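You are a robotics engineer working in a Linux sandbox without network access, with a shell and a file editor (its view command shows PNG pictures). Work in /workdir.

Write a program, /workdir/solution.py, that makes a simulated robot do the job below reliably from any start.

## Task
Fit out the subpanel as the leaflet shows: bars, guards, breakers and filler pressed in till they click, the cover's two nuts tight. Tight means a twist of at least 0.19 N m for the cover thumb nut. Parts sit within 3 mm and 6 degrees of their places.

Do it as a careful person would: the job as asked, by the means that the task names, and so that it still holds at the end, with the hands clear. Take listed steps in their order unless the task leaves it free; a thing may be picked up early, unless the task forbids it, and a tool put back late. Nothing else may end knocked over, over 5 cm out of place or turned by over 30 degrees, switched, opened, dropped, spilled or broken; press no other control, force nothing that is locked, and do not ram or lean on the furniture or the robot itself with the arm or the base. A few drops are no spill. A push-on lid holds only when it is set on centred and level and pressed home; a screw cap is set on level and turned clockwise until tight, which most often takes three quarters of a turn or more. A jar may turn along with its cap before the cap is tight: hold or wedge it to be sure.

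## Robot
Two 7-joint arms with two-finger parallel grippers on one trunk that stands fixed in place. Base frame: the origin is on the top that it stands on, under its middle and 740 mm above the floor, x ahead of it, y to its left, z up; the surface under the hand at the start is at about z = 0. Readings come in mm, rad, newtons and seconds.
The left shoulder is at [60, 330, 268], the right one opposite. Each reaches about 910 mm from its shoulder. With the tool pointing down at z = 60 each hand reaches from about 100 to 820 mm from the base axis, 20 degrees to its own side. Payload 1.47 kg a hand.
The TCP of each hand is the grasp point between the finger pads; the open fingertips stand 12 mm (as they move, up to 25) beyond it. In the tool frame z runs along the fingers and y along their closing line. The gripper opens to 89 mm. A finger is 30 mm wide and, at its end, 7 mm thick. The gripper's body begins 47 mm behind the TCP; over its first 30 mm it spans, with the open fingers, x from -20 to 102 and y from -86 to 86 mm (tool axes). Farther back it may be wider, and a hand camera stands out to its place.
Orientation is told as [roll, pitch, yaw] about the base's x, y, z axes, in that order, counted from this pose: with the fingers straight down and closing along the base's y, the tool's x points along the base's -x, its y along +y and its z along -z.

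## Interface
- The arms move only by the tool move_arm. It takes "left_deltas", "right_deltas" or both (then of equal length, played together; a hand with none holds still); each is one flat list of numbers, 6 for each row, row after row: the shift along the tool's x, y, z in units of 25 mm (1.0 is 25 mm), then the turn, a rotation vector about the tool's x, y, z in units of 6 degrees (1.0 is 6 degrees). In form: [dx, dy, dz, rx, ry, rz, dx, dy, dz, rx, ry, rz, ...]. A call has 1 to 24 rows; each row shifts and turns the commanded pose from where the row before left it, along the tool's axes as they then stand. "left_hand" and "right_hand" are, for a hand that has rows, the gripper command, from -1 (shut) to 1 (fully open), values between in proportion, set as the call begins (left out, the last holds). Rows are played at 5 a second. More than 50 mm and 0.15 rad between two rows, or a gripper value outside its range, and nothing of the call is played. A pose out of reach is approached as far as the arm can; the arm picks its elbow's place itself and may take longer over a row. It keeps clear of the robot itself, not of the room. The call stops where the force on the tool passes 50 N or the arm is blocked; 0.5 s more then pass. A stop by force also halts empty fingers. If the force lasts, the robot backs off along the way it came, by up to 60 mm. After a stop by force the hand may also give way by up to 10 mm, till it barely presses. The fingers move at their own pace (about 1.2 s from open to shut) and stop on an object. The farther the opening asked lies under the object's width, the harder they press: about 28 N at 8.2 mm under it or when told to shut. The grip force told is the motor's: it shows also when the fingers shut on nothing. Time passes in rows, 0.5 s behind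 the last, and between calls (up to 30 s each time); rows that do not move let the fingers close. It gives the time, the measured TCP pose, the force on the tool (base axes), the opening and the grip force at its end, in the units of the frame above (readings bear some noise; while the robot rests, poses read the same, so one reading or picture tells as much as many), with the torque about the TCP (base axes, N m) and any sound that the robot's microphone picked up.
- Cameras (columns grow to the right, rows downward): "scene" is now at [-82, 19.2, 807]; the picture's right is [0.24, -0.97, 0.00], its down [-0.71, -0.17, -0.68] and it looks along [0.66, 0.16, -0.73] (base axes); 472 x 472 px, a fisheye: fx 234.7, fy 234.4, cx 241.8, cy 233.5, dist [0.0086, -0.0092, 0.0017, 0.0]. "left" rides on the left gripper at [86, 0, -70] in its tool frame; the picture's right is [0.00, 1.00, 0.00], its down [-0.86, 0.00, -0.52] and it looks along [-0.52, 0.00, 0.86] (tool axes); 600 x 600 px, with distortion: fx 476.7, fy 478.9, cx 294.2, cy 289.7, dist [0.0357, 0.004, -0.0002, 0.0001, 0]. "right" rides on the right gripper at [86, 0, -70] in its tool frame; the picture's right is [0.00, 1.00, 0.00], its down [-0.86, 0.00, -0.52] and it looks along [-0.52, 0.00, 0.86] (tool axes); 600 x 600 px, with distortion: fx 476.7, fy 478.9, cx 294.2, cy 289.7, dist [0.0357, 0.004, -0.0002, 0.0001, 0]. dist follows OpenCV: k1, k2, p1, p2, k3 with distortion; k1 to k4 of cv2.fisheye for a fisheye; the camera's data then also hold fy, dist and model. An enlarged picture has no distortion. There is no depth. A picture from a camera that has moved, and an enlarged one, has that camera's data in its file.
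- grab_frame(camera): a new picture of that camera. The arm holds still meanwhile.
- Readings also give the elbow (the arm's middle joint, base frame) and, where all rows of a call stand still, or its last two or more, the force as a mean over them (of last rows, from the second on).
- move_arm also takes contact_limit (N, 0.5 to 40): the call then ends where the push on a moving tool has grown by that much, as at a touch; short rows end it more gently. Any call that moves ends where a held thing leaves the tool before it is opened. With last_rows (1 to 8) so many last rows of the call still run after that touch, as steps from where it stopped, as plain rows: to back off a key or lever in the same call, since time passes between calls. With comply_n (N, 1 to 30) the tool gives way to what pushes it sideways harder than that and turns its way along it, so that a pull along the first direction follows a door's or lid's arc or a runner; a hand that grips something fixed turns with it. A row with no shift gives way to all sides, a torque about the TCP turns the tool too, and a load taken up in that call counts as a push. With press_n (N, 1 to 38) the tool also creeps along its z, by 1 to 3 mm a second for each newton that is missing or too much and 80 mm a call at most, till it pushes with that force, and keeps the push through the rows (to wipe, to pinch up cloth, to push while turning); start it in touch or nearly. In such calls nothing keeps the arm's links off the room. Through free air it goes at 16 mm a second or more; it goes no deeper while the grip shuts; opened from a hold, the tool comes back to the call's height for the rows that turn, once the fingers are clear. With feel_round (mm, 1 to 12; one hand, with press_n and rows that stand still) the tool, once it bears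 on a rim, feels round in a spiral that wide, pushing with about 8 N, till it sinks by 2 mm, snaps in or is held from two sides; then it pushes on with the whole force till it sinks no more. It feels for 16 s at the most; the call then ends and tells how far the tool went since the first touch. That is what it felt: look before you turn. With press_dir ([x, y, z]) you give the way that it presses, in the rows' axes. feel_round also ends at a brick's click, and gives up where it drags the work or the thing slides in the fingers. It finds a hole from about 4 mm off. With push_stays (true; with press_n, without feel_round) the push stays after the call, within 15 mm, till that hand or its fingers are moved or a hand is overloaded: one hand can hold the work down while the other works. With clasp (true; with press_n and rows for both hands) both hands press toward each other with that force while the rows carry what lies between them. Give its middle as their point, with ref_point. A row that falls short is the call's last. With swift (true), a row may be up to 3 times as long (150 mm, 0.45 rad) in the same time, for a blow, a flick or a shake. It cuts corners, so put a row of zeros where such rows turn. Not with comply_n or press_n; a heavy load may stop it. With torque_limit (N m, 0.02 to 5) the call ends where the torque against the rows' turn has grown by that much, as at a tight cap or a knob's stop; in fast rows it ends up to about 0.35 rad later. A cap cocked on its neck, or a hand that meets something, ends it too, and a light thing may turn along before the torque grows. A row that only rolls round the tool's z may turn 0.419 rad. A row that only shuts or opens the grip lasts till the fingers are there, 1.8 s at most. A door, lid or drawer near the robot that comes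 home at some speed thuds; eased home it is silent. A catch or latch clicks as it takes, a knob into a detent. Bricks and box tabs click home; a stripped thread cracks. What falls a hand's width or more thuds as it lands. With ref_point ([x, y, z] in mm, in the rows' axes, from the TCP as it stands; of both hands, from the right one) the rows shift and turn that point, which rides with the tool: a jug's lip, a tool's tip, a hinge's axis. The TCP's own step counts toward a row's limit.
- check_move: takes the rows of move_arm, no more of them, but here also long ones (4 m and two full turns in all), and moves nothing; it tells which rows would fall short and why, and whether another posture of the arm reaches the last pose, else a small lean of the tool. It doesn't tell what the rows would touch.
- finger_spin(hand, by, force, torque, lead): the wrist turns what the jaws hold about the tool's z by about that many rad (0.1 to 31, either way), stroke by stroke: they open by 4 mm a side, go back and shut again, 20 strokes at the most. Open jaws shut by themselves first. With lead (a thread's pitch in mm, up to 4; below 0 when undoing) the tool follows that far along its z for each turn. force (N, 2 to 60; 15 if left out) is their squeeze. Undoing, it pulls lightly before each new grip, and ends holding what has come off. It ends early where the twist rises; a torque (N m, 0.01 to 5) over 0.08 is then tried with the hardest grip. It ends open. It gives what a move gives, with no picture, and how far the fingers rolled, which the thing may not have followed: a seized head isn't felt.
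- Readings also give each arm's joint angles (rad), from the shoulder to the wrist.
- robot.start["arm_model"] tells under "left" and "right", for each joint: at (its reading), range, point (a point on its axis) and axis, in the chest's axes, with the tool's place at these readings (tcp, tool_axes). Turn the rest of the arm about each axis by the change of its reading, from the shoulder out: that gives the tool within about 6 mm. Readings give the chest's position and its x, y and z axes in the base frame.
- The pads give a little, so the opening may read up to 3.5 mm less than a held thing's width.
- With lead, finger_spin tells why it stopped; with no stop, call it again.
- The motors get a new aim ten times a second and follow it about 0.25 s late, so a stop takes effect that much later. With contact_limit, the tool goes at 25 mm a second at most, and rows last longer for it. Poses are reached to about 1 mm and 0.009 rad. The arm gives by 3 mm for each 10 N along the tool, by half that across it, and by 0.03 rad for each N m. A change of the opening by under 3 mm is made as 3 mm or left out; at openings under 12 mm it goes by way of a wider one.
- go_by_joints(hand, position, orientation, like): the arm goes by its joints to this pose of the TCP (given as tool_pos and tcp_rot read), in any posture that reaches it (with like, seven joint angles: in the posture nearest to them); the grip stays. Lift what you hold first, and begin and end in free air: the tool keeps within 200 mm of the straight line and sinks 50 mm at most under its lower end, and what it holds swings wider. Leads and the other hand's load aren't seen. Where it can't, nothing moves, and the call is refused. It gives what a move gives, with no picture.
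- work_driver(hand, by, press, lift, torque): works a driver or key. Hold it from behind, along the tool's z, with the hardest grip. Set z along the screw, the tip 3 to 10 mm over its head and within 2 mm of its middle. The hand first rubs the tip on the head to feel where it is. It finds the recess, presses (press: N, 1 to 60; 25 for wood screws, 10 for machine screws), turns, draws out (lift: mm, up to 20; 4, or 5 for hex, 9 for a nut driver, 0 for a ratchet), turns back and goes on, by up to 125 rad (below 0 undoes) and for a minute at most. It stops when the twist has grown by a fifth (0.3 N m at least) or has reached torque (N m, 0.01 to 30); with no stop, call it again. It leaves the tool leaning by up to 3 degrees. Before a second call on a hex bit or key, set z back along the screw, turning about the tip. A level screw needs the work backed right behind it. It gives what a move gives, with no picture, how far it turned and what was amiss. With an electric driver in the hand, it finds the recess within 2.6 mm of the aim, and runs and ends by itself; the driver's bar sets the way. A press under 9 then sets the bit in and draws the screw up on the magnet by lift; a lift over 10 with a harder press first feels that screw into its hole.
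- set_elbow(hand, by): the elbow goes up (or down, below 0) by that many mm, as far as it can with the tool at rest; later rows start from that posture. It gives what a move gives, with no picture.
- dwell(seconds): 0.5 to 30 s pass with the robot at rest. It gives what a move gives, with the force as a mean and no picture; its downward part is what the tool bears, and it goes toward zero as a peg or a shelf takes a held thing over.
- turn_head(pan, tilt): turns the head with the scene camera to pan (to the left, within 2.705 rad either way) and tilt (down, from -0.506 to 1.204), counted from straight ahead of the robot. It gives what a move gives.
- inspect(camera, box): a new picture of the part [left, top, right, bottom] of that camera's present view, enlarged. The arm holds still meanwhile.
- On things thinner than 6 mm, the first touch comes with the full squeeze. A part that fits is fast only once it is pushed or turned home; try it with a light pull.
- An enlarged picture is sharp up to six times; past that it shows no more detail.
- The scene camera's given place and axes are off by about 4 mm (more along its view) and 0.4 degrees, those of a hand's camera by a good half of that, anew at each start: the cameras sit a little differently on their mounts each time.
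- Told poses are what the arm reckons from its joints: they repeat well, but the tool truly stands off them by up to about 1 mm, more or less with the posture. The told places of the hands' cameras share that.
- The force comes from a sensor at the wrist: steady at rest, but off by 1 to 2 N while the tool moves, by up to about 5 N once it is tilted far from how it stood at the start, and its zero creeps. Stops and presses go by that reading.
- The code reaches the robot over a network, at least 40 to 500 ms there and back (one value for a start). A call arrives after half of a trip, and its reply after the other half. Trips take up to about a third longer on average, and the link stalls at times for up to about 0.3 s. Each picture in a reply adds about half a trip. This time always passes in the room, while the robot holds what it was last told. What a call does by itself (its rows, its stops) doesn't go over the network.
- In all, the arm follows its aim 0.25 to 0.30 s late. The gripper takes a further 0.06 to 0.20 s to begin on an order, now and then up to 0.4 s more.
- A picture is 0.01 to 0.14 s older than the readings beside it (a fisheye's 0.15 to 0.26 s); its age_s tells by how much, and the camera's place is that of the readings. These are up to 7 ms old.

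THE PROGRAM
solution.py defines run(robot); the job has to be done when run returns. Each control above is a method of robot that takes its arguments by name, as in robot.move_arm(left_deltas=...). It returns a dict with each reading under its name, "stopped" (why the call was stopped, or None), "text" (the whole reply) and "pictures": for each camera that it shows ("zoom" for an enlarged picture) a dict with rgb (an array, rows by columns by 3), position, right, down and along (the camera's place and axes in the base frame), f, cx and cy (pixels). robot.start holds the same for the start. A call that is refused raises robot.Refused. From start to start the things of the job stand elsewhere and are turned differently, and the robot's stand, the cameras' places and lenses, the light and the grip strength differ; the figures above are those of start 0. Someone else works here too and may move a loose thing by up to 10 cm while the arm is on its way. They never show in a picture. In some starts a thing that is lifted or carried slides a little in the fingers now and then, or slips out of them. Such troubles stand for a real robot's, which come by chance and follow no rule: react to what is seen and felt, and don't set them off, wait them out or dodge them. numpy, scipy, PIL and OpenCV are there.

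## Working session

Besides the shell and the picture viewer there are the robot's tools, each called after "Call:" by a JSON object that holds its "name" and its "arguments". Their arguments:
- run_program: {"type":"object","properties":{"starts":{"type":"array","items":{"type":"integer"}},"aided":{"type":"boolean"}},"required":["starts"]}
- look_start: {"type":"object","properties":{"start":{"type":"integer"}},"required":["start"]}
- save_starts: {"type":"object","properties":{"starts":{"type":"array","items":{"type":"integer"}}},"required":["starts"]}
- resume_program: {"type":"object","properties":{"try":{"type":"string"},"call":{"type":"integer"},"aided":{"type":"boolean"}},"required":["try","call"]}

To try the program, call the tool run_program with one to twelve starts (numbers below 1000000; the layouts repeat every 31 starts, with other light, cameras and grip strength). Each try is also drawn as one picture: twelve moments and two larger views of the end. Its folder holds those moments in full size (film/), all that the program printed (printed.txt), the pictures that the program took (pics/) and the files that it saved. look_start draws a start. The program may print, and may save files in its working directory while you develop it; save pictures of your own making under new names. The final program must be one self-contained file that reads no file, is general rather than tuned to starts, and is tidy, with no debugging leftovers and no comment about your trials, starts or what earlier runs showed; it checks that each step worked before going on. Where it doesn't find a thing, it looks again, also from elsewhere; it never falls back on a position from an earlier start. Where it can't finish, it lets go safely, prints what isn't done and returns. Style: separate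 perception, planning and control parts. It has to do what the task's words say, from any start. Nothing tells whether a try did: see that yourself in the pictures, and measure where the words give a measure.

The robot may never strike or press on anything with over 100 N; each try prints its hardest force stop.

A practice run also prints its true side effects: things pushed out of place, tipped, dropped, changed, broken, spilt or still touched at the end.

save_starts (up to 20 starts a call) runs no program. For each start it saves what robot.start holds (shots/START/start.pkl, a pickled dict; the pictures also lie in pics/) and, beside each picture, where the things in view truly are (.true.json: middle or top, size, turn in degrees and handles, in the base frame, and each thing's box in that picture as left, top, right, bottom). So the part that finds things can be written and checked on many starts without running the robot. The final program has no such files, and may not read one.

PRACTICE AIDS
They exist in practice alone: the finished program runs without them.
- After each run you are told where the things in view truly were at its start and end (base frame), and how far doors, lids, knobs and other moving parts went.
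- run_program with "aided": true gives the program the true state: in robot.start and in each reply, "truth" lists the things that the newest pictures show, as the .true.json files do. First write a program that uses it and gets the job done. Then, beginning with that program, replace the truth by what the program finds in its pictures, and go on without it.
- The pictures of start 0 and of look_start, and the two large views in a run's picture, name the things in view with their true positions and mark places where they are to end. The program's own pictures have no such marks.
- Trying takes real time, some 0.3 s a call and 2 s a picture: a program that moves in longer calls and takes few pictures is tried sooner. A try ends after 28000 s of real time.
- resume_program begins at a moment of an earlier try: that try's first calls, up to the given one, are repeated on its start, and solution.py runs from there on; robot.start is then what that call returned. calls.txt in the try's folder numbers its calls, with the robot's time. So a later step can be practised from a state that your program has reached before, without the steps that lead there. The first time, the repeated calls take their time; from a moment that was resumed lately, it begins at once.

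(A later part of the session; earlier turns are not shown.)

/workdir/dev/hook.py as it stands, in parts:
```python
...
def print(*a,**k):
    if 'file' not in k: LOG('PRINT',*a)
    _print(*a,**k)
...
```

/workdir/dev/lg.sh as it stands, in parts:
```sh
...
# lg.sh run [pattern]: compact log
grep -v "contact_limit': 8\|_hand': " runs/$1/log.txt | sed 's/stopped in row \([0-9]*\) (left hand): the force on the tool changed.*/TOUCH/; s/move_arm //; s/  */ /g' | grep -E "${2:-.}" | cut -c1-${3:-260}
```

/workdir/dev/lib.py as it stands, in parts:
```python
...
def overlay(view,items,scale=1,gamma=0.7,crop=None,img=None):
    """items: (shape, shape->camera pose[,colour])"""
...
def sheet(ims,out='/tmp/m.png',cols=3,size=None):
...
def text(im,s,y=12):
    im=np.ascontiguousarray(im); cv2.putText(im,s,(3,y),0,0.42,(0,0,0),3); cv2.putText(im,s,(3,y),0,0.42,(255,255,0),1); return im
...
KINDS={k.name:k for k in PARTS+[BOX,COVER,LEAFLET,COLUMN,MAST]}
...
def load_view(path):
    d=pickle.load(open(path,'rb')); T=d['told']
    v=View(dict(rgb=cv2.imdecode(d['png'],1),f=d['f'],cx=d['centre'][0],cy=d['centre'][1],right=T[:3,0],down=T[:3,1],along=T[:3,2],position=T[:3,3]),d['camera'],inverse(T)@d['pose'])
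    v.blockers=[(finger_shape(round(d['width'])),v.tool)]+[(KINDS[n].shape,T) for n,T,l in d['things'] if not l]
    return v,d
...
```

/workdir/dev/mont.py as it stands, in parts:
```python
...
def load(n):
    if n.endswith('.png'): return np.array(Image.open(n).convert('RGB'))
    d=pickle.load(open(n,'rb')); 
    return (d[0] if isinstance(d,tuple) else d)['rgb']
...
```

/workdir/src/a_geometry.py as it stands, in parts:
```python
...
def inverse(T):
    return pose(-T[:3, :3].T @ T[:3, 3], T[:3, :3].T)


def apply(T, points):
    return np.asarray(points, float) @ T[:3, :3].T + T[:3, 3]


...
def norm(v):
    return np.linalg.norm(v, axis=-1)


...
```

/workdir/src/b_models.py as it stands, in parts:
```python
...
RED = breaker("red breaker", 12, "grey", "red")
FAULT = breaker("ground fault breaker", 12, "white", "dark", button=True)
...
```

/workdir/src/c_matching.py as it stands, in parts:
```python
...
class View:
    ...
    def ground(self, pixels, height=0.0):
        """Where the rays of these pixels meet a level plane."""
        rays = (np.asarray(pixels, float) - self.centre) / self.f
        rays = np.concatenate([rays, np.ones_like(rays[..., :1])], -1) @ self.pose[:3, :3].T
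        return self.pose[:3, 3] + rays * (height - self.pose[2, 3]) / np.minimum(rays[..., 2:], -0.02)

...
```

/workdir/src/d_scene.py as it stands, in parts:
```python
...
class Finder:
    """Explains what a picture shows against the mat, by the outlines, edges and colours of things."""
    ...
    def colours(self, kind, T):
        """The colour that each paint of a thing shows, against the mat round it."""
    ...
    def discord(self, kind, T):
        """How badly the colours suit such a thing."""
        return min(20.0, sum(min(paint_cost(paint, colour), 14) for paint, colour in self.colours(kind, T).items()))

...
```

Call:
{"name": "run_program", "arguments": {"starts": [0,1,2,4,5,6,7,8,9,10,11,12], "aided": true}}

```text
start 0: the program ran to its end; ended at 191 s after 59 calls; force stops 0; side effects: none; picture: runs/023_start0/film.png
truly, at the start (base frame, mm): subpanel cover middle [248.0, 107.0, 11.0], turned 173.0 degrees; neutral bar middle [523.0, 906.0, 7.0], turned 120.0 degrees; ground bar middle [184.0, 887.0, 7.0], turned -15.0 degrees; lug guard middle [151.0, 502.0, 10.0], turned -180.0 degrees; main breaker middle [581.0, 750.0, 25.0], turned -119.0 degrees; blue-handled breaker middle [258.0, 755.0, 12.0], turned 158.0 degrees; red-handled breaker middle [435.0, 873.0, 12.0], turned 31.0 degrees; red-handled breaker middle [468.0, 735.0, 12.0], turned -117.0 degrees; blue-handled breaker middle [152.0, 592.0, 12.0], turned 13.0 degrees; ground fault breaker middle [370.0, 713.0, 12.0], turned 31.0 degrees; filler plate middle [265.0, 867.0, 9.0], turned -45.0 degrees; cover thumb nut middle [339.0, 863.0, 7.0], turned -178.0 degrees; cover thumb nut middle [165.0, 785.0, 7.0], turned -43.0 degrees; blue pex pipe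 middle [380.0, -60.0, 53.0], turned -90.0 degrees; red pex pipe middle [380.0, -110.0, 53.0], turned -90.0 degrees; white pex pipe middle [380.0, -160.0, 53.0], turned -90.0 degrees
truly, at the end (base frame, mm): subpanel cover middle [248.0, 107.0, 11.0], turned 173.0 degrees; neutral bar middle [523.0, 906.0, 7.0], turned 120.0 degrees; ground bar middle [184.0, 887.0, 7.0], turned -15.0 degrees; lug guard middle [446.0, 436.0, 10.0], turned 168.0 degrees; lug guard middle [151.0, 502.0, 10.0], turned -180.0 degrees; main breaker middle [581.0, 750.0, 25.0], turned -119.0 degrees; blue-handled breaker middle [258.0, 755.0, 12.0], turned 158.0 degrees; red-handled breaker middle [435.0, 873.0, 12.0], turned 31.0 degrees; red-handled breaker middle [468.0, 735.0, 12.0], turned -117.0 degrees; blue-handled breaker middle [152.0, 592.0, 12.0], turned 13.0 degrees; ground fault breaker middle [370.0, 713.0, 12.0], turned 31.0 degrees; filler plate middle [265.0, 867.0, 9.0], turned -45.0 degrees; cover thumb nut middle [339.0, 863.0, 7.0], turned -178.0 degrees; cover thumb nut middle [165.0, 785.0, 7.0], turned -43.0 degrees; subpanel leaflet middle [605.0, 449.0, 133.0], turned -93.0 degrees
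CHECK 14 []
left 14 calls 59 clock 189.6 real 791

start 1: the program ran to its end; ended at 161 s after 56 calls; force stops 0; side effects: none; picture: runs/023_start1/film.png
truly, at the start (base frame, mm): subpanel cover middle [265.0, 33.0, 11.0], turned 22.0 degrees; neutral bar middle [158.0, 791.0, 7.0], turned 147.0 degrees; ground bar middle [40.0, 609.0, 7.0], turned -124.0 degrees; lug guard middle [466.0, 642.0, 10.0], turned -134.0 degrees; lug guard middle [433.0, 546.0, 10.0], turned -27.0 degrees; main breaker middle [462.0, 376.0, 25.0], turned 172.0 degrees; blue-handled breaker middle [512.0, 749.0, 12.0], turned 13.0 degrees; red-handled breaker middle [373.0, 742.0, 12.0], turned -64.0 degrees; red-handled breaker middle [416.0, 858.0, 12.0], turned 61.0 degrees; blue-handled breaker middle [271.0, 758.0, 12.0], turned 97.0 degrees; cover thumb nut middle [335.0, 616.0, 7.0], turned 174.0 degrees; blue pex pipe middle [380.0, -160.0, 53.0], turned -90.0 degrees; pipe stopper middle [320.0, -160.0, 26.0], turned -90.0 degrees; red pex pipe middle [380.0, -210.0, 53.0], turned -90.0 degrees; pipe stopper middle [320.0, -210.0, 26.0], turned -90.0 degrees; pipe block middle [350.0, -210.0, 13.0], turned -90.0 degrees
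truly, at the end (base frame, mm): subpanel cover middle [265.0, 33.0, 11.0], turned 22.0 degrees; neutral bar middle [158.0, 791.0, 7.0], turned 147.0 degrees; ground bar middle [40.0, 609.0, 7.0], turned -124.0 degrees; lug guard middle [466.0, 642.0, 10.0], turned -134.0 degrees; lug guard middle [433.0, 546.0, 10.0], turned -27.0 degrees; main breaker middle [462.0, 376.0, 25.0], turned 172.0 degrees; blue-handled breaker middle [512.0, 749.0, 12.0], turned 13.0 degrees; red-handled breaker middle [373.0, 742.0, 12.0], turned -64.0 degrees; red-handled breaker middle [416.0, 858.0, 12.0], turned 61.0 degrees; blue-handled breaker middle [271.0, 758.0, 12.0], turned 97.0 degrees; filler plate middle [141.0, 391.0, 9.0], turned 8.0 degrees; cover thumb nut middle [335.0, 616.0, 7.0], turned 174.0 degrees; cover thumb nut middle [184.0, 297.0, 7.0], turned 12.0 degrees
CHECK 14 []
left 14 calls 56 clock 159.8 real 696

start 2: the program ran to its end; ended at 190 s after 64 calls; force stops 0; side effects: none; picture: runs/023_start2/film.png
truly, at the start (base frame, mm): subpanel cover middle [328.0, -303.0, 11.0], turned 30.0 degrees; neutral bar middle [604.0, 394.0, 7.0], turned -90.0 degrees; ground bar middle [25.0, 98.0, 7.0], turned -51.0 degrees; lug guard middle [311.0, 220.0, 10.0], turned -44.0 degrees; lug guard middle [482.0, 221.0, 10.0], turned -99.0 degrees; main breaker middle [482.0, 132.0, 25.0], turned 66.0 degrees; blue-handled breaker middle [424.0, 347.0, 12.0], turned 119.0 degrees; red-handled breaker middle [277.0, 399.0, 12.0], turned -119.0 degrees; red-handled breaker middle [434.0, 484.0, 12.0], turned -157.0 degrees; blue-handled breaker middle [321.0, 519.0, 12.0], turned -68.0 degrees; ground fault breaker middle [487.0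, -3.0, 12.0], turned -122.0 degrees; cover thumb nut middle [217.0, 307.0, 7.0], turned 114.0 degrees; cover thumb nut middle [376.0, 199.0, 7.0], turned -11.0 degrees; subpanel leaflet middle [634.0, 30.0, 133.0], turned -90.0 degrees
truly, at the end (base frame, mm): subpanel cover middle [328.0, -303.0, 11.0], turned 30.0 degrees; neutral bar middle [604.0, 394.0, 7.0], turned -90.0 degrees; ground bar middle [25.0, 98.0, 7.0], turned -51.0 degrees; main breaker middle [482.0, 132.0, 25.0], turned 66.0 degrees; blue-handled breaker middle [424.0, 347.0, 12.0], turned 119.0 degrees; red-handled breaker middle [277.0, 399.0, 12.0], turned -119.0 degrees; red-handled breaker middle [434.0, 484.0, 12.0], turned -157.0 degrees; blue-handled breaker middle [321.0, 519.0, 12.0], turned -68.0 degrees; ground fault breaker middle [487.0, -3.0, 12.0], turned -122.0 degrees; water manifold middle [277.0, -840.0, 42.0], turned -90.0 degrees
CHECK 12 ['MISS ground bar [25. 98.  7.]', 'BAD lug guard as guard [-0.38  5.18  1.  ]', 'BAD ground fault breaker as red breaker [-2.49  1.05  0.  ]', 'MISS cover thumb nut [217. 307.   7.]']
left 14 calls 64 clock 190.0 real 746

start 4: the program ran to its end; ended at 148 s after 50 calls; force stops 0; side effects: none; picture: runs/023_start4/film.png
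truly, at the start (base frame, mm): subpanel cover middle [281.0, 89.0, 11.0], turned 79.0 degrees; neutral bar middle [46.0, 450.0, 7.0], turned 62.0 degrees; ground bar middle [248.0, 604.0, 7.0], turned 0.0 degrees; lug guard middle [168.0, 551.0, 10.0], turned 154.0 degrees; main breaker middle [378.0, 652.0, 25.0], turned -156.0 degrees; blue-handled breaker middle [192.0, 849.0, 12.0], turned 19.0 degrees; red-handled breaker middle [294.0, 803.0, 37.0], turned 150.0 degrees; red-handled breaker middle [36.0, 684.0, 12.0], turned -126.0 degrees; blue-handled breaker middle [520.0, 715.0, 12.0], turned 157.0 degrees; ground fault breaker middle [400.0, 843.0, 12.0], turned -45.0 degrees; filler plate middle [421.0, 745.0, 9.0], turned -120.0 degrees; cover thumb nut middle [20.0, 812.0, 7.0], turned -103.0 degrees; cover thumb nut middle [317.0, 720.0, 7.0], turned 90.0 degrees; blue pex pipe middle [330.0, -110.0, 53.0], turned -90.0 degrees; red pex pipe middle [330.0, -160.0, 53.0], turned -90.0 degrees; white pex pipe middle [330.0, -210.0, 53.0], turned -90.0 degrees
truly, at the end (base frame, mm): subpanel cover middle [281.0, 89.0, 11.0], turned 79.0 degrees; neutral bar middle [46.0, 450.0, 7.0], turned 62.0 degrees; ground bar middle [248.0, 604.0, 7.0], turned 0.0 degrees; lug guard middle [168.0, 551.0, 10.0], turned 154.0 degrees; main breaker middle [378.0, 652.0, 25.0], turned -156.0 degrees; blue-handled breaker middle [192.0, 849.0, 12.0], turned 19.0 degrees; red-handled breaker middle [294.0, 803.0, 37.0], turned 150.0 degrees; red-handled breaker middle [36.0, 684.0, 12.0], turned -126.0 degrees; blue-handled breaker middle [520.0, 715.0, 12.0], turned 157.0 degrees; ground fault breaker middle [400.0, 843.0, 12.0], turned -45.0 degrees; filler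 plate middle [421.0, 745.0, 9.0], turned -120.0 degrees; cover thumb nut middle [20.0, 812.0, 7.0], turned -103.0 degrees; cover thumb nut middle [317.0, 720.0, 7.0], turned 90.0 degrees
CHECK 13 ['MISS neutral bar [ 46. 450.   7.]', 'EXTRA neutral bar [603.87 647.     8.45]']
left 14 calls 50 clock 130.6 real 644

start 5: the program ran to its end; ended at 154 s after 52 calls; force stops 0; side effects: none; picture: runs/023_start5/film.png
truly, at the start (base frame, mm): subpanel cover middle [303.0, -96.0, 11.0], turned -177.0 degrees; neutral bar middle [575.0, 579.0, 7.0], turned 170.0 degrees; ground bar middle [148.0, 345.0, 7.0], turned -88.0 degrees; lug guard middle [200.0, 350.0, 10.0], turned -152.0 degrees; lug guard middle [405.0, 627.0, 10.0], turned 125.0 degrees; main breaker middle [158.0, 658.0, 25.0], turned 59.0 degrees; blue-handled breaker middle [459.0, 340.0, 12.0], turned 153.0 degrees; red-handled breaker middle [97.0, 448.0, 12.0], turned -9.0 degrees; red-handled breaker middle [416.0, 488.0, 12.0], turned 15.0 degrees; blue-handled breaker middle [537.0, 689.0, 12.0], turned -94.0 degrees; ground fault breaker middle [277.0, 480.0, 12.0], turned 13.0 degrees; filler plate middle [42.0, 664.0, 9.0], turned 158.0 degrees; cover thumb nut middle [501.0, 258.0, 7.0], turned -36.0 degrees; cover thumb nut middle [375.0, 723.0, 7.0], turned 118.0 degrees; blue pex pipe middle [380.0, -260.0, 53.0], turned -90.0 degrees; subpanel leaflet middle [634.0, 280.0, 133.0], turned -90.0 degrees
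truly, at the end (base frame, mm): subpanel cover middle [303.0, -96.0, 11.0], turned -177.0 degrees; neutral bar middle [575.0, 579.0, 7.0], turned 170.0 degrees; ground bar middle [148.0, 345.0, 7.0], turned -88.0 degrees; lug guard middle [200.0, 350.0, 10.0], turned -152.0 degrees; lug guard middle [405.0, 627.0, 10.0], turned 125.0 degrees; main breaker middle [158.0, 658.0, 25.0], turned 59.0 degrees; blue-handled breaker middle [459.0, 340.0, 12.0], turned 153.0 degrees; red-handled breaker middle [97.0, 448.0, 12.0], turned -9.0 degrees; red-handled breaker middle [416.0, 488.0, 12.0], turned 15.0 degrees; blue-handled breaker middle [537.0, 689.0, 12.0], turned -94.0 degrees; ground fault breaker middle [277.0, 480.0, 12.0], turned 13.0 degrees; filler plate middle [42.0, 664.0, 9.0], turned 158.0 degrees; cover thumb nut middle [375.0, 723.0, 7.0], turned 118.0 degrees
CHECK 14 []
left 14 calls 52 clock 148.0 real 667

start 6: the program ran to its end; ended at 144 s after 49 calls; force stops 0; side effects: none; picture: runs/023_start6/film.png
truly, at the start (base frame, mm): subpanel cover middle [299.0, 71.0, 11.0], turned -176.0 degrees; neutral bar middle [173.0, 638.0, 7.0], turned 48.0 degrees; ground bar middle [409.0, 814.0, 7.0], turned 146.0 degrees; lug guard middle [-1.0, 643.0, 10.0], turned 2.0 degrees; lug guard middle [28.0, 701.0, 10.0], turned 180.0 degrees; main breaker middle [384.0, 714.0, 25.0], turned -70.0 degrees; blue-handled breaker middle [295.0, 598.0, 14.0], turned 66.0 degrees; red-handled breaker middle [121.0, 478.0, 12.0], turned -37.0 degrees; red-handled breaker middle [421.0, 486.0, 12.0], turned -154.0 degrees; blue-handled breaker middle [396.0, 600.0, 12.0], turned 174.0 degrees; ground fault breaker middle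 [561.0, 828.0, 12.0], turned 12.0 degrees; filler plate middle [53.0, 802.0, 9.0], turned -153.0 degrees; cover thumb nut middle [216.0, 762.0, 7.0], turned 124.0 degrees; cover thumb nut middle [256.0, 711.0, 7.0], turned 168.0 degrees; blue pex pipe middle [330.0, -110.0, 53.0], turned -90.0 degrees; red pex pipe middle [330.0, -160.0, 53.0], turned -90.0 degrees
truly, at the end (base frame, mm): subpanel cover middle [299.0, 71.0, 11.0], turned -176.0 degrees; neutral bar middle [173.0, 638.0, 7.0], turned 48.0 degrees; ground bar middle [409.0, 814.0, 7.0], turned 146.0 degrees; lug guard middle [-1.0, 643.0, 10.0], turned 2.0 degrees; lug guard middle [28.0, 701.0, 10.0], turned 180.0 degrees; main breaker middle [384.0, 714.0, 25.0], turned -70.0 degrees; blue-handled breaker middle [295.0, 598.0, 14.0], turned 66.0 degrees; red-handled breaker middle [121.0, 478.0, 12.0], turned -37.0 degrees; red-handled breaker middle [421.0, 486.0, 12.0], turned -154.0 degrees; blue-handled breaker middle [396.0, 600.0, 12.0], turned 174.0 degrees; ground fault breaker middle [561.0, 828.0, 12.0], turned 12.0 degrees; filler plate middle [53.0, 802.0, 9.0], turned -153.0 degrees; cover thumb nut middle [216.0, 762.0, 7.0], turned 124.0 degrees; cover thumb nut middle [256.0, 711.0, 7.0], turned 168.0 degrees
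CHECK 14 ['BAD blue-handled breaker as blue breaker [-1.27  0.62 -2.  ]']
left 14 calls 49 clock 135.8 real 623

start 7: the program ran to its end; ended at 177 s after 54 calls; force stops 0; side effects: none; picture: runs/023_start7/film.png
truly, at the start (base frame, mm): subpanel cover middle [334.0, -336.0, 11.0], turned -172.0 degrees; neutral bar middle [331.0, 458.0, 7.0], turned 168.0 degrees; ground bar middle [362.0, 125.0, 7.0], turned -36.0 degrees; lug guard middle [206.0, -37.0, 10.0], turned -38.0 degrees; lug guard middle [277.0, 158.0, 10.0], turned 2.0 degrees; main breaker middle [542.0, 347.0, 25.0], turned -101.0 degrees; blue-handled breaker middle [420.0, 326.0, 12.0], turned 114.0 degrees; red-handled breaker middle [382.0, 216.0, 12.0], turned 7.0 degrees; red-handled breaker middle [115.0, 198.0, 12.0], turned 54.0 degrees; blue-handled breaker middle [496.0, 220.0, 12.0], turned -22.0 degrees; ground fault breaker middle [493.0, 83.0, 12.0], turned 58.0 degrees; filler plate middle [294.0, 257.0, 9.0], turned -32.0 degrees; subpanel leaflet middle [634.0, -20.0, 133.0], turned -90.0 degrees
truly, at the end (base frame, mm): subpanel cover middle [334.0, -336.0, 11.0], turned -172.0 degrees; neutral bar middle [331.0, 458.0, 7.0], turned 168.0 degrees; ground bar middle [362.0, 125.0, 7.0], turned -36.0 degrees; lug guard middle [206.0, -37.0, 10.0], turned -38.0 degrees; lug guard middle [277.0, 158.0, 10.0], turned 2.0 degrees; main breaker middle [542.0, 347.0, 25.0], turned -101.0 degrees; blue-handled breaker middle [420.0, 326.0, 12.0], turned 114.0 degrees; red-handled breaker middle [382.0, 216.0, 12.0], turned 7.0 degrees; red-handled breaker middle [115.0, 198.0, 12.0], turned 54.0 degrees; blue-handled breaker middle [496.0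, 220.0, 12.0], turned -22.0 degrees; ground fault breaker middle [493.0, 83.0, 12.0], turned 58.0 degrees; filler plate middle [294.0, 257.0, 9.0], turned -32.0 degrees; cover thumb nut middle [214.0, 401.0, 7.0], turned -65.0 degrees; cover thumb nut middle [237.0, 352.0, 7.0], turned -51.0 degrees; water manifold middle [278.0, -890.0, 42.0], turned -90.0 degrees; air fill valve middle [238.0, -650.0, 21.0], turned -90.0 degrees
CHECK 14 []
left 14 calls 54 clock 175.0 real 716

start 8: the program ran to its end; ended at 189 s after 61 calls; force stops 0; side effects: none; picture: runs/023_start8/film.png
truly, at the start (base frame, mm): subpanel cover middle [347.0, -243.0, 11.0], turned 166.0 degrees; neutral bar middle [169.0, 283.0, 7.0], turned 39.0 degrees; ground bar middle [480.0, 63.0, 7.0], turned 12.0 degrees; lug guard middle [392.0, 239.0, 10.0], turned 122.0 degrees; lug guard middle [349.0, 462.0, 10.0], turned 142.0 degrees; main breaker middle [480.0, 156.0, 25.0], turned -23.0 degrees; blue-handled breaker middle [364.0, 326.0, 12.0], turned -152.0 degrees; red-handled breaker middle [579.0, 381.0, 12.0], turned 120.0 degrees; blue-handled breaker middle [436.0, 469.0, 12.0], turned 48.0 degrees; ground fault breaker middle [144.0, 179.0, 12.0], turned 164.0 degrees; filler plate middle [460.0, 373.0, 9.0], turned 108.0 degrees; cover thumb nut middle [267.0, 283.0, 7.0], turned -180.0 degrees; subpanel leaflet middle [634.0, 80.0, 133.0], turned -90.0 degrees
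truly, at the end (base frame, mm): subpanel cover middle [347.0, -243.0, 11.0], turned 166.0 degrees; neutral bar middle [169.0, 283.0, 7.0], turned 39.0 degrees; ground bar middle [480.0, 63.0, 7.0], turned 12.0 degrees; lug guard middle [392.0, 239.0, 10.0], turned 122.0 degrees; lug guard middle [349.0, 462.0, 10.0], turned 142.0 degrees; main breaker middle [480.0, 156.0, 25.0], turned -23.0 degrees; blue-handled breaker middle [364.0, 326.0, 12.0], turned -152.0 degrees; red-handled breaker middle [579.0, 381.0, 12.0], turned 120.0 degrees; blue-handled breaker middle [436.0, 469.0, 12.0], turned 48.0 degrees; ground fault breaker middle [144.0, 179.0, 12.0], turned 164.0 degrees; filler plate middle [460.0, 373.0, 9.0], turned 108.0 degrees; subpanel leaflet middle [634.0, 80.0, 133.0], turned -90.0 degrees; water manifold middle [278.0, -790.0, 42.0], turned -90.0 degrees
CHECK 14 []
left 14 calls 61 clock 182.9 real 761

start 9: the program ran to its end; ended at 172 s after 55 calls; force stops 0; side effects: none; picture: runs/023_start9/film.png
truly, at the start (base frame, mm): subpanel cover middle [220.0, 88.0, 11.0], turned 162.0 degrees; neutral bar middle [293.0, 671.0, 7.0], turned -87.0 degrees; ground bar middle [486.0, 366.0, 7.0], turned 173.0 degrees; lug guard middle [424.0, 706.0, 10.0], turned 74.0 degrees; lug guard middle [198.0, 684.0, 10.0], turned -169.0 degrees; main breaker middle [494.0, 639.0, 25.0], turned 114.0 degrees; blue-handled breaker middle [265.0, 556.0, 12.0], turned -82.0 degrees; red-handled breaker middle [395.0, 785.0, 12.0], turned -155.0 degrees; red-handled breaker middle [440.0, 534.0, 12.0], turned 158.0 degrees; blue-handled breaker middle [152.0, 818.0, 12.0], turned -18.0 degrees; ground fault breaker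 middle [573.0, 746.0, 12.0], turned 92.0 degrees; filler plate middle [124.0, 552.0, 9.0], turned 171.0 degrees; cover thumb nut middle [40.0, 511.0, 7.0], turned 140.0 degrees; blue pex pipe middle [380.0, -160.0, 53.0], turned -90.0 degrees; red pex pipe middle [380.0, -210.0, 53.0], turned -90.0 degrees; pipe stopper middle [320.0, -160.0, 26.0], turned -90.0 degrees
truly, at the end (base frame, mm): subpanel cover middle [220.0, 88.0, 11.0], turned 162.0 degrees; neutral bar middle [293.0, 671.0, 7.0], turned -87.0 degrees; lug guard middle [424.0, 706.0, 10.0], turned 74.0 degrees; lug guard middle [198.0, 684.0, 10.0], turned -169.0 degrees; main breaker middle [494.0, 639.0, 25.0], turned 114.0 degrees; blue-handled breaker middle [265.0, 556.0, 12.0], turned -82.0 degrees; red-handled breaker middle [395.0, 785.0, 12.0], turned -155.0 degrees; red-handled breaker middle [440.0, 534.0, 12.0], turned 158.0 degrees; blue-handled breaker middle [152.0, 818.0, 12.0], turned -18.0 degrees; ground fault breaker middle [573.0, 746.0, 12.0], turned 92.0 degrees; filler plate middle [124.0, 552.0, 9.0], turned 171.0 degrees; cover thumb nut middle [40.0, 511.0, 7.0], turned 140.0 degrees; cover thumb nut middle [178.0, 285.0, 7.0], turned -3.0 degrees
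CHECK 14 ['BAD subpanel cover as cover [-5.14  3.65  0.  ]']
left 14 calls 55 clock 171.0 real 703

start 10: the program ran to its end; ended at 203 s after 65 calls; force stops 0; side effects: none; picture: runs/023_start10/film.png
truly, at the start (base frame, mm): subpanel cover middle [461.0, 6.0, 11.0], turned -7.0 degrees; neutral bar middle [130.0, 599.0, 7.0], turned -55.0 degrees; ground bar middle [164.0, 345.0, 7.0], turned 12.0 degrees; lug guard middle [407.0, 547.0, 10.0], turned 163.0 degrees; lug guard middle [510.0, 847.0, 10.0], turned 30.0 degrees; main breaker middle [461.0, 626.0, 25.0], turned 39.0 degrees; blue-handled breaker middle [343.0, 742.0, 12.0], turned 116.0 degrees; red-handled breaker middle [449.0, 737.0, 12.0], turned -87.0 degrees; red-handled breaker middle [95.0, 483.0, 12.0], turned -33.0 degrees; blue-handled breaker middle [427.0, 840.0, 12.0], turned -160.0 degrees; ground fault breaker middle [501.0, 453.0, 12.0], turned 25.0 degrees; filler plate middle [336.0, 608.0, 9.0], turned -170.0 degrees; cover thumb nut middle [279.0, 535.0, 7.0], turned -42.0 degrees; cover thumb nut middle [321.0, 870.0, 7.0], turned 119.0 degrees; blue pex pipe middle [380.0, -160.0, 53.0], turned -90.0 degrees; pipe stopper middle [320.0, -160.0, 26.0], turned -90.0 degrees
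truly, at the end (base frame, mm): subpanel cover middle [461.0, 6.0, 11.0], turned -7.0 degrees; neutral bar middle [130.0, 599.0, 7.0], turned -55.0 degrees; ground bar middle [164.0, 345.0, 7.0], turned 12.0 degrees; lug guard middle [407.0, 547.0, 10.0], turned 163.0 degrees; lug guard middle [510.0, 847.0, 10.0], turned 30.0 degrees; main breaker middle [461.0, 626.0, 25.0], turned 39.0 degrees; blue-handled breaker middle [343.0, 742.0, 12.0], turned 116.0 degrees; red-handled breaker middle [449.0, 737.0, 12.0], turned -87.0 degrees; red-handled breaker middle [95.0, 483.0, 12.0], turned -33.0 degrees; blue-handled breaker middle [427.0, 840.0, 12.0], turned -160.0 degrees; ground fault breaker middle [501.0, 453.0, 12.0], turned 25.0 degrees; filler plate middle [336.0, 608.0, 9.0], turned -170.0 degrees; cover thumb nut middle [279.0, 535.0, 7.0], turned -42.0 degrees; cover thumb nut middle [321.0, 870.0, 7.0], turned 119.0 degrees; pipe stopper middle [320.0, -160.0, 26.0], turned -90.0 degrees; valve dust cap middle [238.0, -180.0, 8.0], turned -90.0 degrees
CHECK 14 ['BAD ground fault breaker as red breaker [-0.16 -1.69  0.  ]']
left 14 calls 65 clock 202.8 real 768

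start 11: the program ran to its end; ended at 144 s after 50 calls; force stops 0; side effects: none; picture: runs/023_start11/film.png
truly, at the start (base frame, mm): subpanel cover middle [217.0, -43.0, 11.0], turned -16.0 degrees; neutral bar middle [108.0, 660.0, 7.0], turned -108.0 degrees; ground bar middle [439.0, 722.0, 7.0], turned 107.0 degrees; lug guard middle [337.0, 447.0, 10.0], turned -123.0 degrees; lug guard middle [388.0, 427.0, 10.0], turned -49.0 degrees; main breaker middle [562.0, 562.0, 25.0], turned -139.0 degrees; blue-handled breaker middle [109.0, 505.0, 12.0], turned -173.0 degrees; red-handled breaker middle [328.0, 643.0, 12.0], turned 174.0 degrees; red-handled breaker middle [455.0, 568.0, 12.0], turned -162.0 degrees; blue-handled breaker middle [262.0, 527.0, 12.0], turned 41.0 degrees; ground fault breaker middle [476.0, 324.0, 12.0], turned 122.0 degrees; filler plate middle [230.0, 634.0, 9.0], turned 110.0 degrees; cover thumb nut middle [285.0, 443.0, 7.0], turned 22.0 degrees; subpanel leaflet middle [634.0, 280.0, 133.0], turned -90.0 degrees; blue pex pipe middle [380.0, -260.0, 53.0], turned -90.0 degrees; red pex pipe middle [380.0, -310.0, 53.0], turned -90.0 degrees
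truly, at the end (base frame, mm): subpanel cover middle [217.0, -43.0, 11.0], turned -16.0 degrees; neutral bar middle [108.0, 660.0, 7.0], turned -108.0 degrees; ground bar middle [439.0, 722.0, 7.0], turned 107.0 degrees; lug guard middle [337.0, 447.0, 10.0], turned -123.0 degrees; lug guard middle [388.0, 427.0, 10.0], turned -49.0 degrees; main breaker middle [562.0, 562.0, 25.0], turned -139.0 degrees; blue-handled breaker middle [109.0, 505.0, 12.0], turned -173.0 degrees; red-handled breaker middle [328.0, 643.0, 12.0], turned 174.0 degrees; red-handled breaker middle [455.0, 568.0, 12.0], turned -162.0 degrees; blue-handled breaker middle [262.0, 527.0, 12.0], turned 41.0 degrees; ground fault breaker middle [476.0, 324.0, 12.0], turned 122.0 degrees; filler plate middle [230.0, 634.0, 9.0], turned 110.0 degrees; cover thumb nut middle [285.0, 443.0, 7.0], turned 22.0 degrees; subpanel leaflet middle [634.0, 280.0, 133.0], turned -90.0 degrees
CHECK 14 []
left 14 calls 50 clock 143.0 real 639

start 12: the program ran to its end; ended at 193 s after 62 calls; force stops 0; side effects: none; picture: runs/023_start12/film.png
truly, at the start (base frame, mm): subpanel cover middle [341.0, -51.0, 11.0], turned 159.0 degrees; neutral bar middle [410.0, 448.0, 7.0], turned -44.0 degrees; lug guard middle [216.0, 461.0, 10.0], turned -51.0 degrees; lug guard middle [275.0, 591.0, 10.0], turned -152.0 degrees; main breaker middle [547.0, 569.0, 25.0], turned 36.0 degrees; blue-handled breaker middle [524.0, 698.0, 12.0], turned -10.0 degrees; red-handled breaker middle [360.0, 709.0, 12.0], turned -16.0 degrees; red-handled breaker middle [111.0, 627.0, 12.0], turned 53.0 degrees; blue-handled breaker middle [399.0, 593.0, 12.0], turned 56.0 degrees; ground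 fault breaker middle [467.0, 157.0, 12.0], turned 158.0 degrees; cover thumb nut middle [475.0, 280.0, 7.0], turned 176.0 degrees; cover thumb nut middle [169.0, 707.0, 7.0], turned -151.0 degrees; blue pex pipe middle [380.0, -260.0, 53.0], turned -90.0 degrees; subpanel leaflet middle [634.0, 280.0, 133.0], turned -90.0 degrees
truly, at the end (base frame, mm): subpanel cover middle [341.0, -51.0, 11.0], turned 159.0 degrees; neutral bar middle [410.0, 448.0, 7.0], turned -44.0 degrees; ground bar middle [392.0, 516.0, 7.0], turned 179.0 degrees; lug guard middle [216.0, 461.0, 10.0], turned -51.0 degrees; lug guard middle [275.0, 591.0, 10.0], turned -152.0 degrees; main breaker middle [547.0, 569.0, 25.0], turned 36.0 degrees; blue-handled breaker middle [524.0, 698.0, 12.0], turned -10.0 degrees; red-handled breaker middle [360.0, 709.0, 12.0], turned -16.0 degrees; red-handled breaker middle [111.0, 627.0, 12.0], turned 53.0 degrees; blue-handled breaker middle [399.0, 593.0, 12.0], turned 56.0 degrees; ground fault breaker middle [467.0, 157.0, 12.0], turned 158.0 degrees; cover thumb nut middle [169.0, 707.0, 7.0], turned -151.0 degrees; subpanel leaflet middle [634.0, 280.0, 133.0], turned -90.0 degrees
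CHECK 14 []
left 14 calls 62 clock 191.7 real 766
```

```bash
cd /workdir; export OMP_NUM_THREADS=1 OPENBLAS_NUM_THREADS=1; for s in 2 4 10; do echo == $s; grep -E "identify|PRINT|REFUSED|calib|END" runs/023_start$s/log.txt | sed 's/  */ /g' | cut -c1-130; done; cat > /tmp/a.py <<'E'
import sys; sys.path.insert(0,'/workdir/dev')
from lib import *
ims=[]
for s,p in ((2,(487,-3)),(10,(501,453)),(4,(604,647)),(4,(46,450)),(6,(295,598)),(2,(25,98)),(2,(217,307))):
  for f in sorted(glob.glob(f'runs/023_start{s}/k*id.pkl')):
    v,d=load_view(f)
    if norm(v.ground(d['at'],10)[:2]-p)<50:
        it=[(KINDS[d['found'][1]].shape,inverse(v.pose)@d['found'][2])] if d['found'] else []
        ims.append(text(overlay(v,it,0.66),f[9:]+' '+str(d['found'] and '%.2f %s'%d['found'][:2])))
sheet(ims,cols=4,size=400)
E
python3 /tmp/a.py
```

```text
== 2
[28 64s 209] calib [-1.93 2.22 -2.69 -0.05 1.95 -3.69 -1.76 -0.32 2.55] sup 0.54 4 [0.02 0.02 0. 0.31 0.19 0.05]
[32 76s 245] identify 0.75 red breaker rest 1 [279.37 403.82]
[33 76s 273] identify 0.48 blue breaker rest 1 [424.7 336.89]
[34 76s 293] identify 0.55 blue breaker rest 1 [319.58 516.74]
[35 76s 318] identify 0.59 red breaker rest 1 [441.46 469.62]
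[36 76s 343] identify 0.66 filler rest 0 [135.78 421.43]
[37 76s 368] identify 0.29 guard rest 1 [469.54 232.65]
[38 76s 395] identify 0.15 guard rest 0 [306.39 232.73]
[39 76s 414] identify -1.19 nut rest 1 [211.86 305.43]
[42 114s 458] identify 0.67 main breaker rest 1 [473.36 130.93]
[43 114s 487] identify 0.46 red breaker rest 1 [486.52 -2.08]
[44 114s 505] identify 0.73 guard rest 0 [312.84 218.8 ]
[45 114s 529] identify 0.73 nut rest 0 [371.46 198.83]
[49 137s 582] identify 0.91 neutral bar rest 1 [601.98 407.26]
[57 163s 682] identify 0.23 ground bar rest 2 [ 5.91 121.67]
[64 190s 746] END {'move_arm': (2, 3.5), 'go_by_joints': (32, 9.6), 'inspect': (30, 4.2)} cpu 106
== 4
[27 64s 219] calib [ 4.21 -0.19 -1.03 0.08 2.35 -5.01 2.64 3.8 -2.61] sup 0.68 4 [0.02 0.02 0. 0.29 0.19 0.05]
[31 75s 262] identify 0.59 ground fault breaker rest 1 [398.15 851.57]
[32 75s 276] identify -0.14 filler rest 0 [388.13 632.7 ]
[33 75s 305] identify 0.60 blue breaker rest 1 [181.57 852.44]
[34 75s 323] identify 0.56 blue breaker rest 1 [527.38 708.92]
[35 75s 347] identify 0.51 red breaker rest 0 [292.63 810.57]
[36 75s 372] identify 0.68 nut rest 0 [315.98 719.32]
[37 75s 397] identify 0.77 filler rest 0 [430.91 740.49]
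[38 75s 421] identify 0.34 ground bar rest 1 [277.82 609.38]
[41 113s 467] identify 0.69 main breaker rest 1 [387.73 658.37]
[42 113s 486] identify 0.74 guard rest 0 [451.43 508.7 ]
[43 113s 512] identify 0.18 neutral bar rest 3 [647.13 653.73]
[46 131s 561] identify 0.74 red breaker rest 1 [ 39.69 681.97]
[47 131s 582] identify 0.71 guard rest 0 [164.63 550.62]
[48 131s 602] identify 0.61 nut rest 0 [ 20.17 812.45]
[49 131s 625] identify -0.25 guard rest 1 [ 68.45 486.95]
[50 131s 644] identify -0.23 guard rest 1 [ 57.9 470.24]
[50 131s 644] END {'move_arm': (2, 3.7), 'go_by_joints': (18, 10.4), 'inspect': (30, 5.1)} cpu 101
== 10
[27 68s 222] calib [-1.67 -2.77 0.14 -1.35 -0.1 -3.94 -2.39 -3.99 -3.17] sup 0.66 4 [0.02 0.02 0. 0.29 0.18 0.05]
[30 78s 270] identify -0.06 filler rest 0 [454.27 607.19]
[31 78s 300] identify 0.65 blue breaker rest 1 [342.36 731.97]
[32 78s 328] identify 0.63 blue breaker rest 1 [436.2 841.52]
[33 78s 355] identify 0.67 red breaker rest 1 [453.87 740.91]
[34 78s 377] identify 0.77 guard rest 0 [406.1 541.58]
[35 78s 395] identify 0.61 guard rest 0 [508.64 845.39]
[36 78s 415] identify 0.54 filler rest 0 [334.18 621.36]
[37 78s 437] identify 0.69 nut rest 0 [322.27 868.45]
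[40 115s 479] identify 0.68 main breaker rest 1 [454.35 629.24]
[41 115s 506] identify 0.37 red breaker rest 1 [489.77 459.24]
[42 115s 528] identify 0.72 nut rest 0 [276.57 534.06]
[46 136s 576] identify 0.76 red breaker rest 1 [ 89.99 486.29]
[47 136s 599] identify 0.63 ground bar rest 1 [189.32 350.6 ]
[48 136s 615] identify 0.84 neutral bar rest 1 [147.05 575.32]
[65 203s 768] END {'move_arm': (2, 2.7), 'go_by_joints': (31, 9.7), 'inspect': (32, 4.6)} cpu 110
```

View /tmp/m.png

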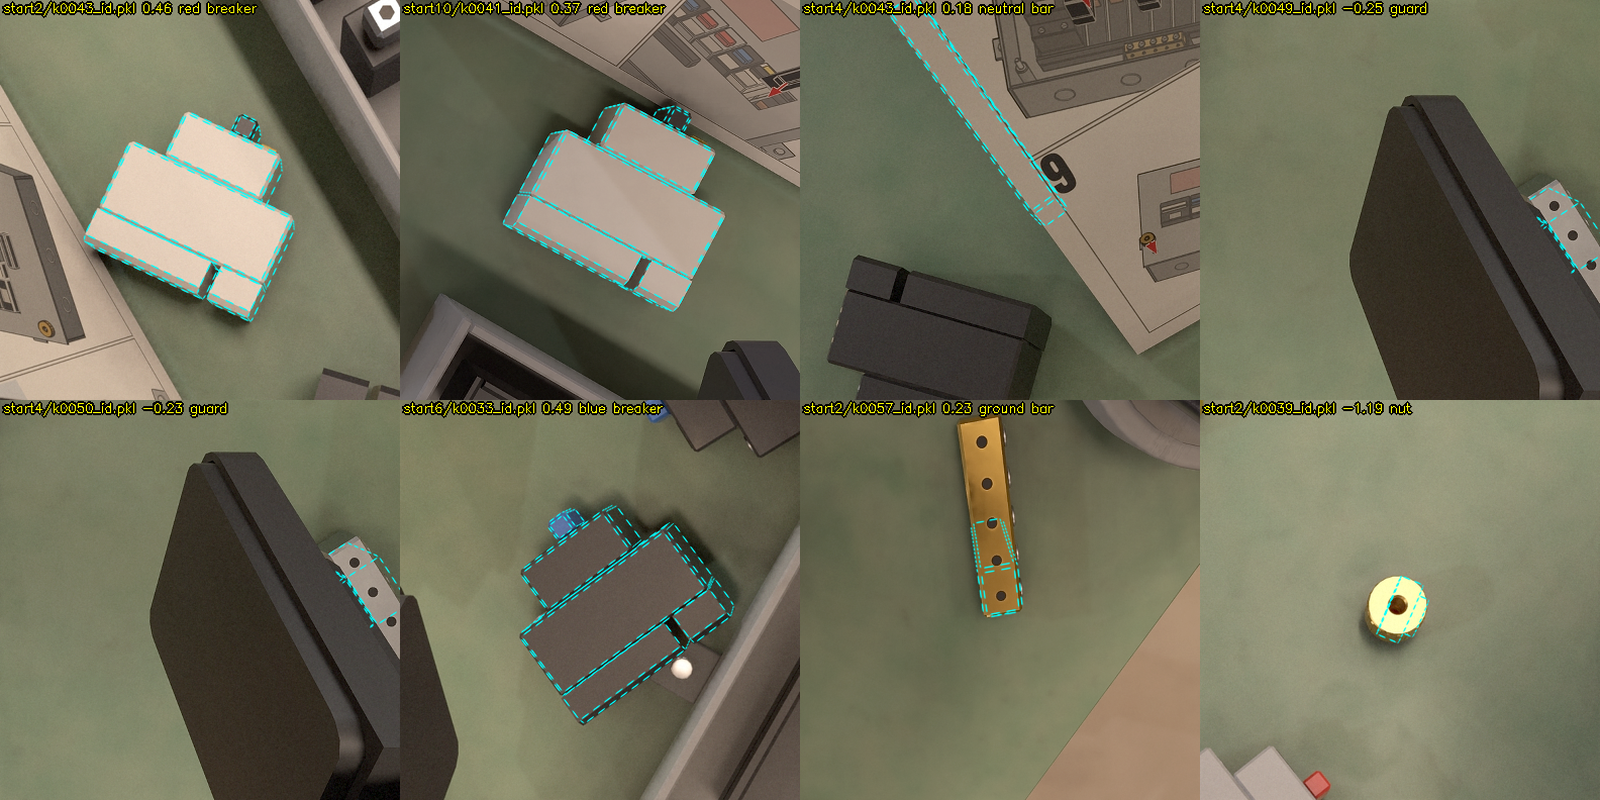

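```bash
cd /workdir; export OMP_NUM_THREADS=1 OPENBLAS_NUM_THREADS=1; cat > /tmp/a.py <<'E'
import sys; sys.path.insert(0,'/workdir/dev')
from lib import *
rows={}
for f in sorted(glob.glob('runs/023_start*/k*id.pkl')):
    d=pickle.load(open(f,'rb'))
    if not d['found'] or d['found'][0]<0.3: continue
    v,d=load_view(f); kind=KINDS[d['found'][1]]; T=d['found'][2]; c=apply(T,kind.middle)
    o=min(d['truth'],key=lambda o:norm(np.array(o['centre'])-c),default=None)
    if o is None or norm(np.array(o['centre'])-c)>12: continue
    if 'fault' in o['name']: kind=FAULT
    F=Finder(v,d['mat']); cols=F.colours(kind,T)
    for p,c in cols.items(): rows.setdefault((kind.name,p),[]).append(c)
    if kind is FAULT: print(f[9:],'%.2f'%d['found'][0],{p:c for p,c in cols.items()},'red %.1f gf %.1f'%(F.discord(RED,T),F.discord(FAULT,T)))
    rows.setdefault(('merit',kind.name),[]).append([d['found'][0]]*3)
for k,r in sorted(rows.items()): r=np.array(r); print(k,len(r),*((r.min(0),np.median(r,0),r.max(0)) if k[0]!='merit' else (np.sort(r[:,0])[:5],)))
E
python3 /tmp/a.py
```

```text
start0/k0031_id.pkl 0.56 {'yellow': array([-0.04, -0.11,  0.37]), 'dark': array([-0.47, -0.16, -0.16]), 'white': array([ 0.76, -0.15, -0.16])} red 15.8 gf 4.1
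start1/k0047_id.pkl 0.37 {'yellow': array([ 0.67, -0.17,  0.77]), 'dark': array([ 0.11, -0.19, -0.2 ]), 'white': array([ 1.  , -0.18, -0.17])} red 20.0 gf 12.7
start10/k0041_id.pkl 0.37 {'yellow': array([-0.32, -0.16,  0.33]), 'dark': array([-0.96, -0.19, -0.16]), 'white': array([ 0.85, -0.17, -0.16])} red 18.7 gf 9.1
start11/k0050_id.pkl 0.68 {'yellow': array([-0.12, -0.16,  0.55]), 'dark': array([-0.5 , -0.18, -0.2 ]), 'white': array([ 0.94, -0.17, -0.18])} red 18.9 gf 3.5
start12/k0046_id.pkl 0.54 {'yellow': array([ 0.12, -0.17,  0.35]), 'dark': array([-0.15, -0.17, -0.21]), 'white': array([ 0.92, -0.17, -0.17])} red 18.8 gf 7.6
start2/k0043_id.pkl 0.46 {'yellow': array([ 0.1 , -0.16,  0.26]), 'dark': array([-0.21, -0.15, -0.19]), 'white': array([ 0.77, -0.15, -0.16])} red 16.3 gf 7.4
start4/k0031_id.pkl 0.59 {'yellow': array([ 0.31, -0.18,  0.24]), 'dark': array([-0.43, -0.19, -0.2 ]), 'white': array([ 0.93, -0.18, -0.18])} red 18.1 gf 7.8
start5/k0031_id.pkl 0.68 {'dark': array([-0.36, -0.17, -0.25]), 'white': array([ 0.76, -0.18, -0.17])} red 16.8 gf 1.7
start6/k0038_id.pkl 0.65 {'yellow': array([ 0.23, -0.14,  0.46]), 'dark': array([-0.53, -0.19, -0.2 ]), 'white': array([ 0.85, -0.18, -0.19])} red 17.0 gf 3.6
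start7/k0047_id.pkl 0.42 {'yellow': array([-0.01, -0.18,  0.54]), 'dark': array([-0.64, -0.2 , -0.18]), 'white': array([ 0.85, -0.18, -0.17])} red 17.5 gf 3.5
start8/k0044_id.pkl 0.65 {'yellow': array([-0.03, -0.16,  0.34]), 'dark': array([-0.09, -0.16, -0.18]), 'white': array([ 0.72, -0.15, -0.16])} red 15.2 gf 7.5
start9/k0030_id.pkl 0.65 {'dark': array([-0.22, -0.16, -0.11]), 'white': array([ 0.83, -0.18, -0.19])} red 15.9 gf 3.6
('blue breaker', 'blue') 24 [-0.25 -0.   -0.84] [ 0.09  0.15 -0.76] [ 0.29  0.24 -0.62]
('blue breaker', 'dark') 24 [-0.59 -0.21 -0.25] [-0.44 -0.19 -0.2 ] [-0.08 -0.16 -0.17]
('filler', 'dark') 12 [-0.71 -0.2  -0.22] [-0.49 -0.19 -0.2 ] [-0.23 -0.16 -0.17]
('ground bar', 'brass') 11 [-0.15 -0.28  0.48] [ 0.16 -0.24  0.57] [ 0.73 -0.15  0.64]
('ground fault breaker', 'dark') 12 [-0.96 -0.2  -0.25] [-0.39 -0.17 -0.19] [ 0.11 -0.15 -0.11]
('ground fault breaker', 'white') 12 [ 0.72 -0.18 -0.19] [ 0.85 -0.17 -0.17] [ 1.   -0.15 -0.16]
('ground fault breaker', 'yellow') 10 [-0.32 -0.18  0.24] [ 0.04 -0.16  0.36] [ 0.67 -0.11  0.77]
('guard', 'yellow') 23 [-0.03 -0.18  0.5 ] [ 0.31 -0.13  0.98] [ 0.55 -0.1   1.26]
('main breaker', 'dark') 12 [-0.57 -0.21 -0.22] [-0.48 -0.2  -0.2 ] [-0.17 -0.16 -0.19]
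('main breaker', 'white') 12 [ 0.38 -0.2  -0.2 ] [ 0.79 -0.17 -0.15] [ 0.95 -0.15 -0.11]
('merit', 'blue breaker') 24 [0.33 0.43 0.48 0.48 0.49]
('merit', 'filler') 12 [0.54 0.56 0.56 0.58 0.64]
('merit', 'ground bar') 11 [0.34 0.63 0.68 0.69 0.8 ]
('merit', 'ground fault breaker') 12 [0.37 0.37 0.42 0.46 0.54]
('merit', 'guard') 23 [0.5  0.61 0.61 0.63 0.64]
('merit', 'main breaker') 12 [0.43 0.47 0.52 0.53 0.66]
('merit', 'neutral bar') 10 [0.4  0.72 0.76 0.81 0.84]
('merit', 'nut') 23 [0.61 0.61 0.63 0.64 0.65]
('merit', 'red breaker') 23 [0.51 0.58 0.58 0.59 0.59]
('neutral bar', 'silver') 10 [ 0.3  -0.19 -0.22] [ 0.5  -0.17 -0.19] [ 0.75 -0.15 -0.18]
('nut', 'brass') 23 [-0.25 -0.28  0.34] [ 0.12 -0.26  0.58] [ 0.69 -0.02  0.64]
('red breaker', 'grey') 23 [ 0.32 -0.18 -0.24] [ 0.56 -0.16 -0.21] [ 0.71 -0.14 -0.19]
('red breaker', 'red') 23 [-0.6  -1.18 -0.15] [-0.06 -0.99 -0.11] [ 0.25 -0.73 -0.03]
```

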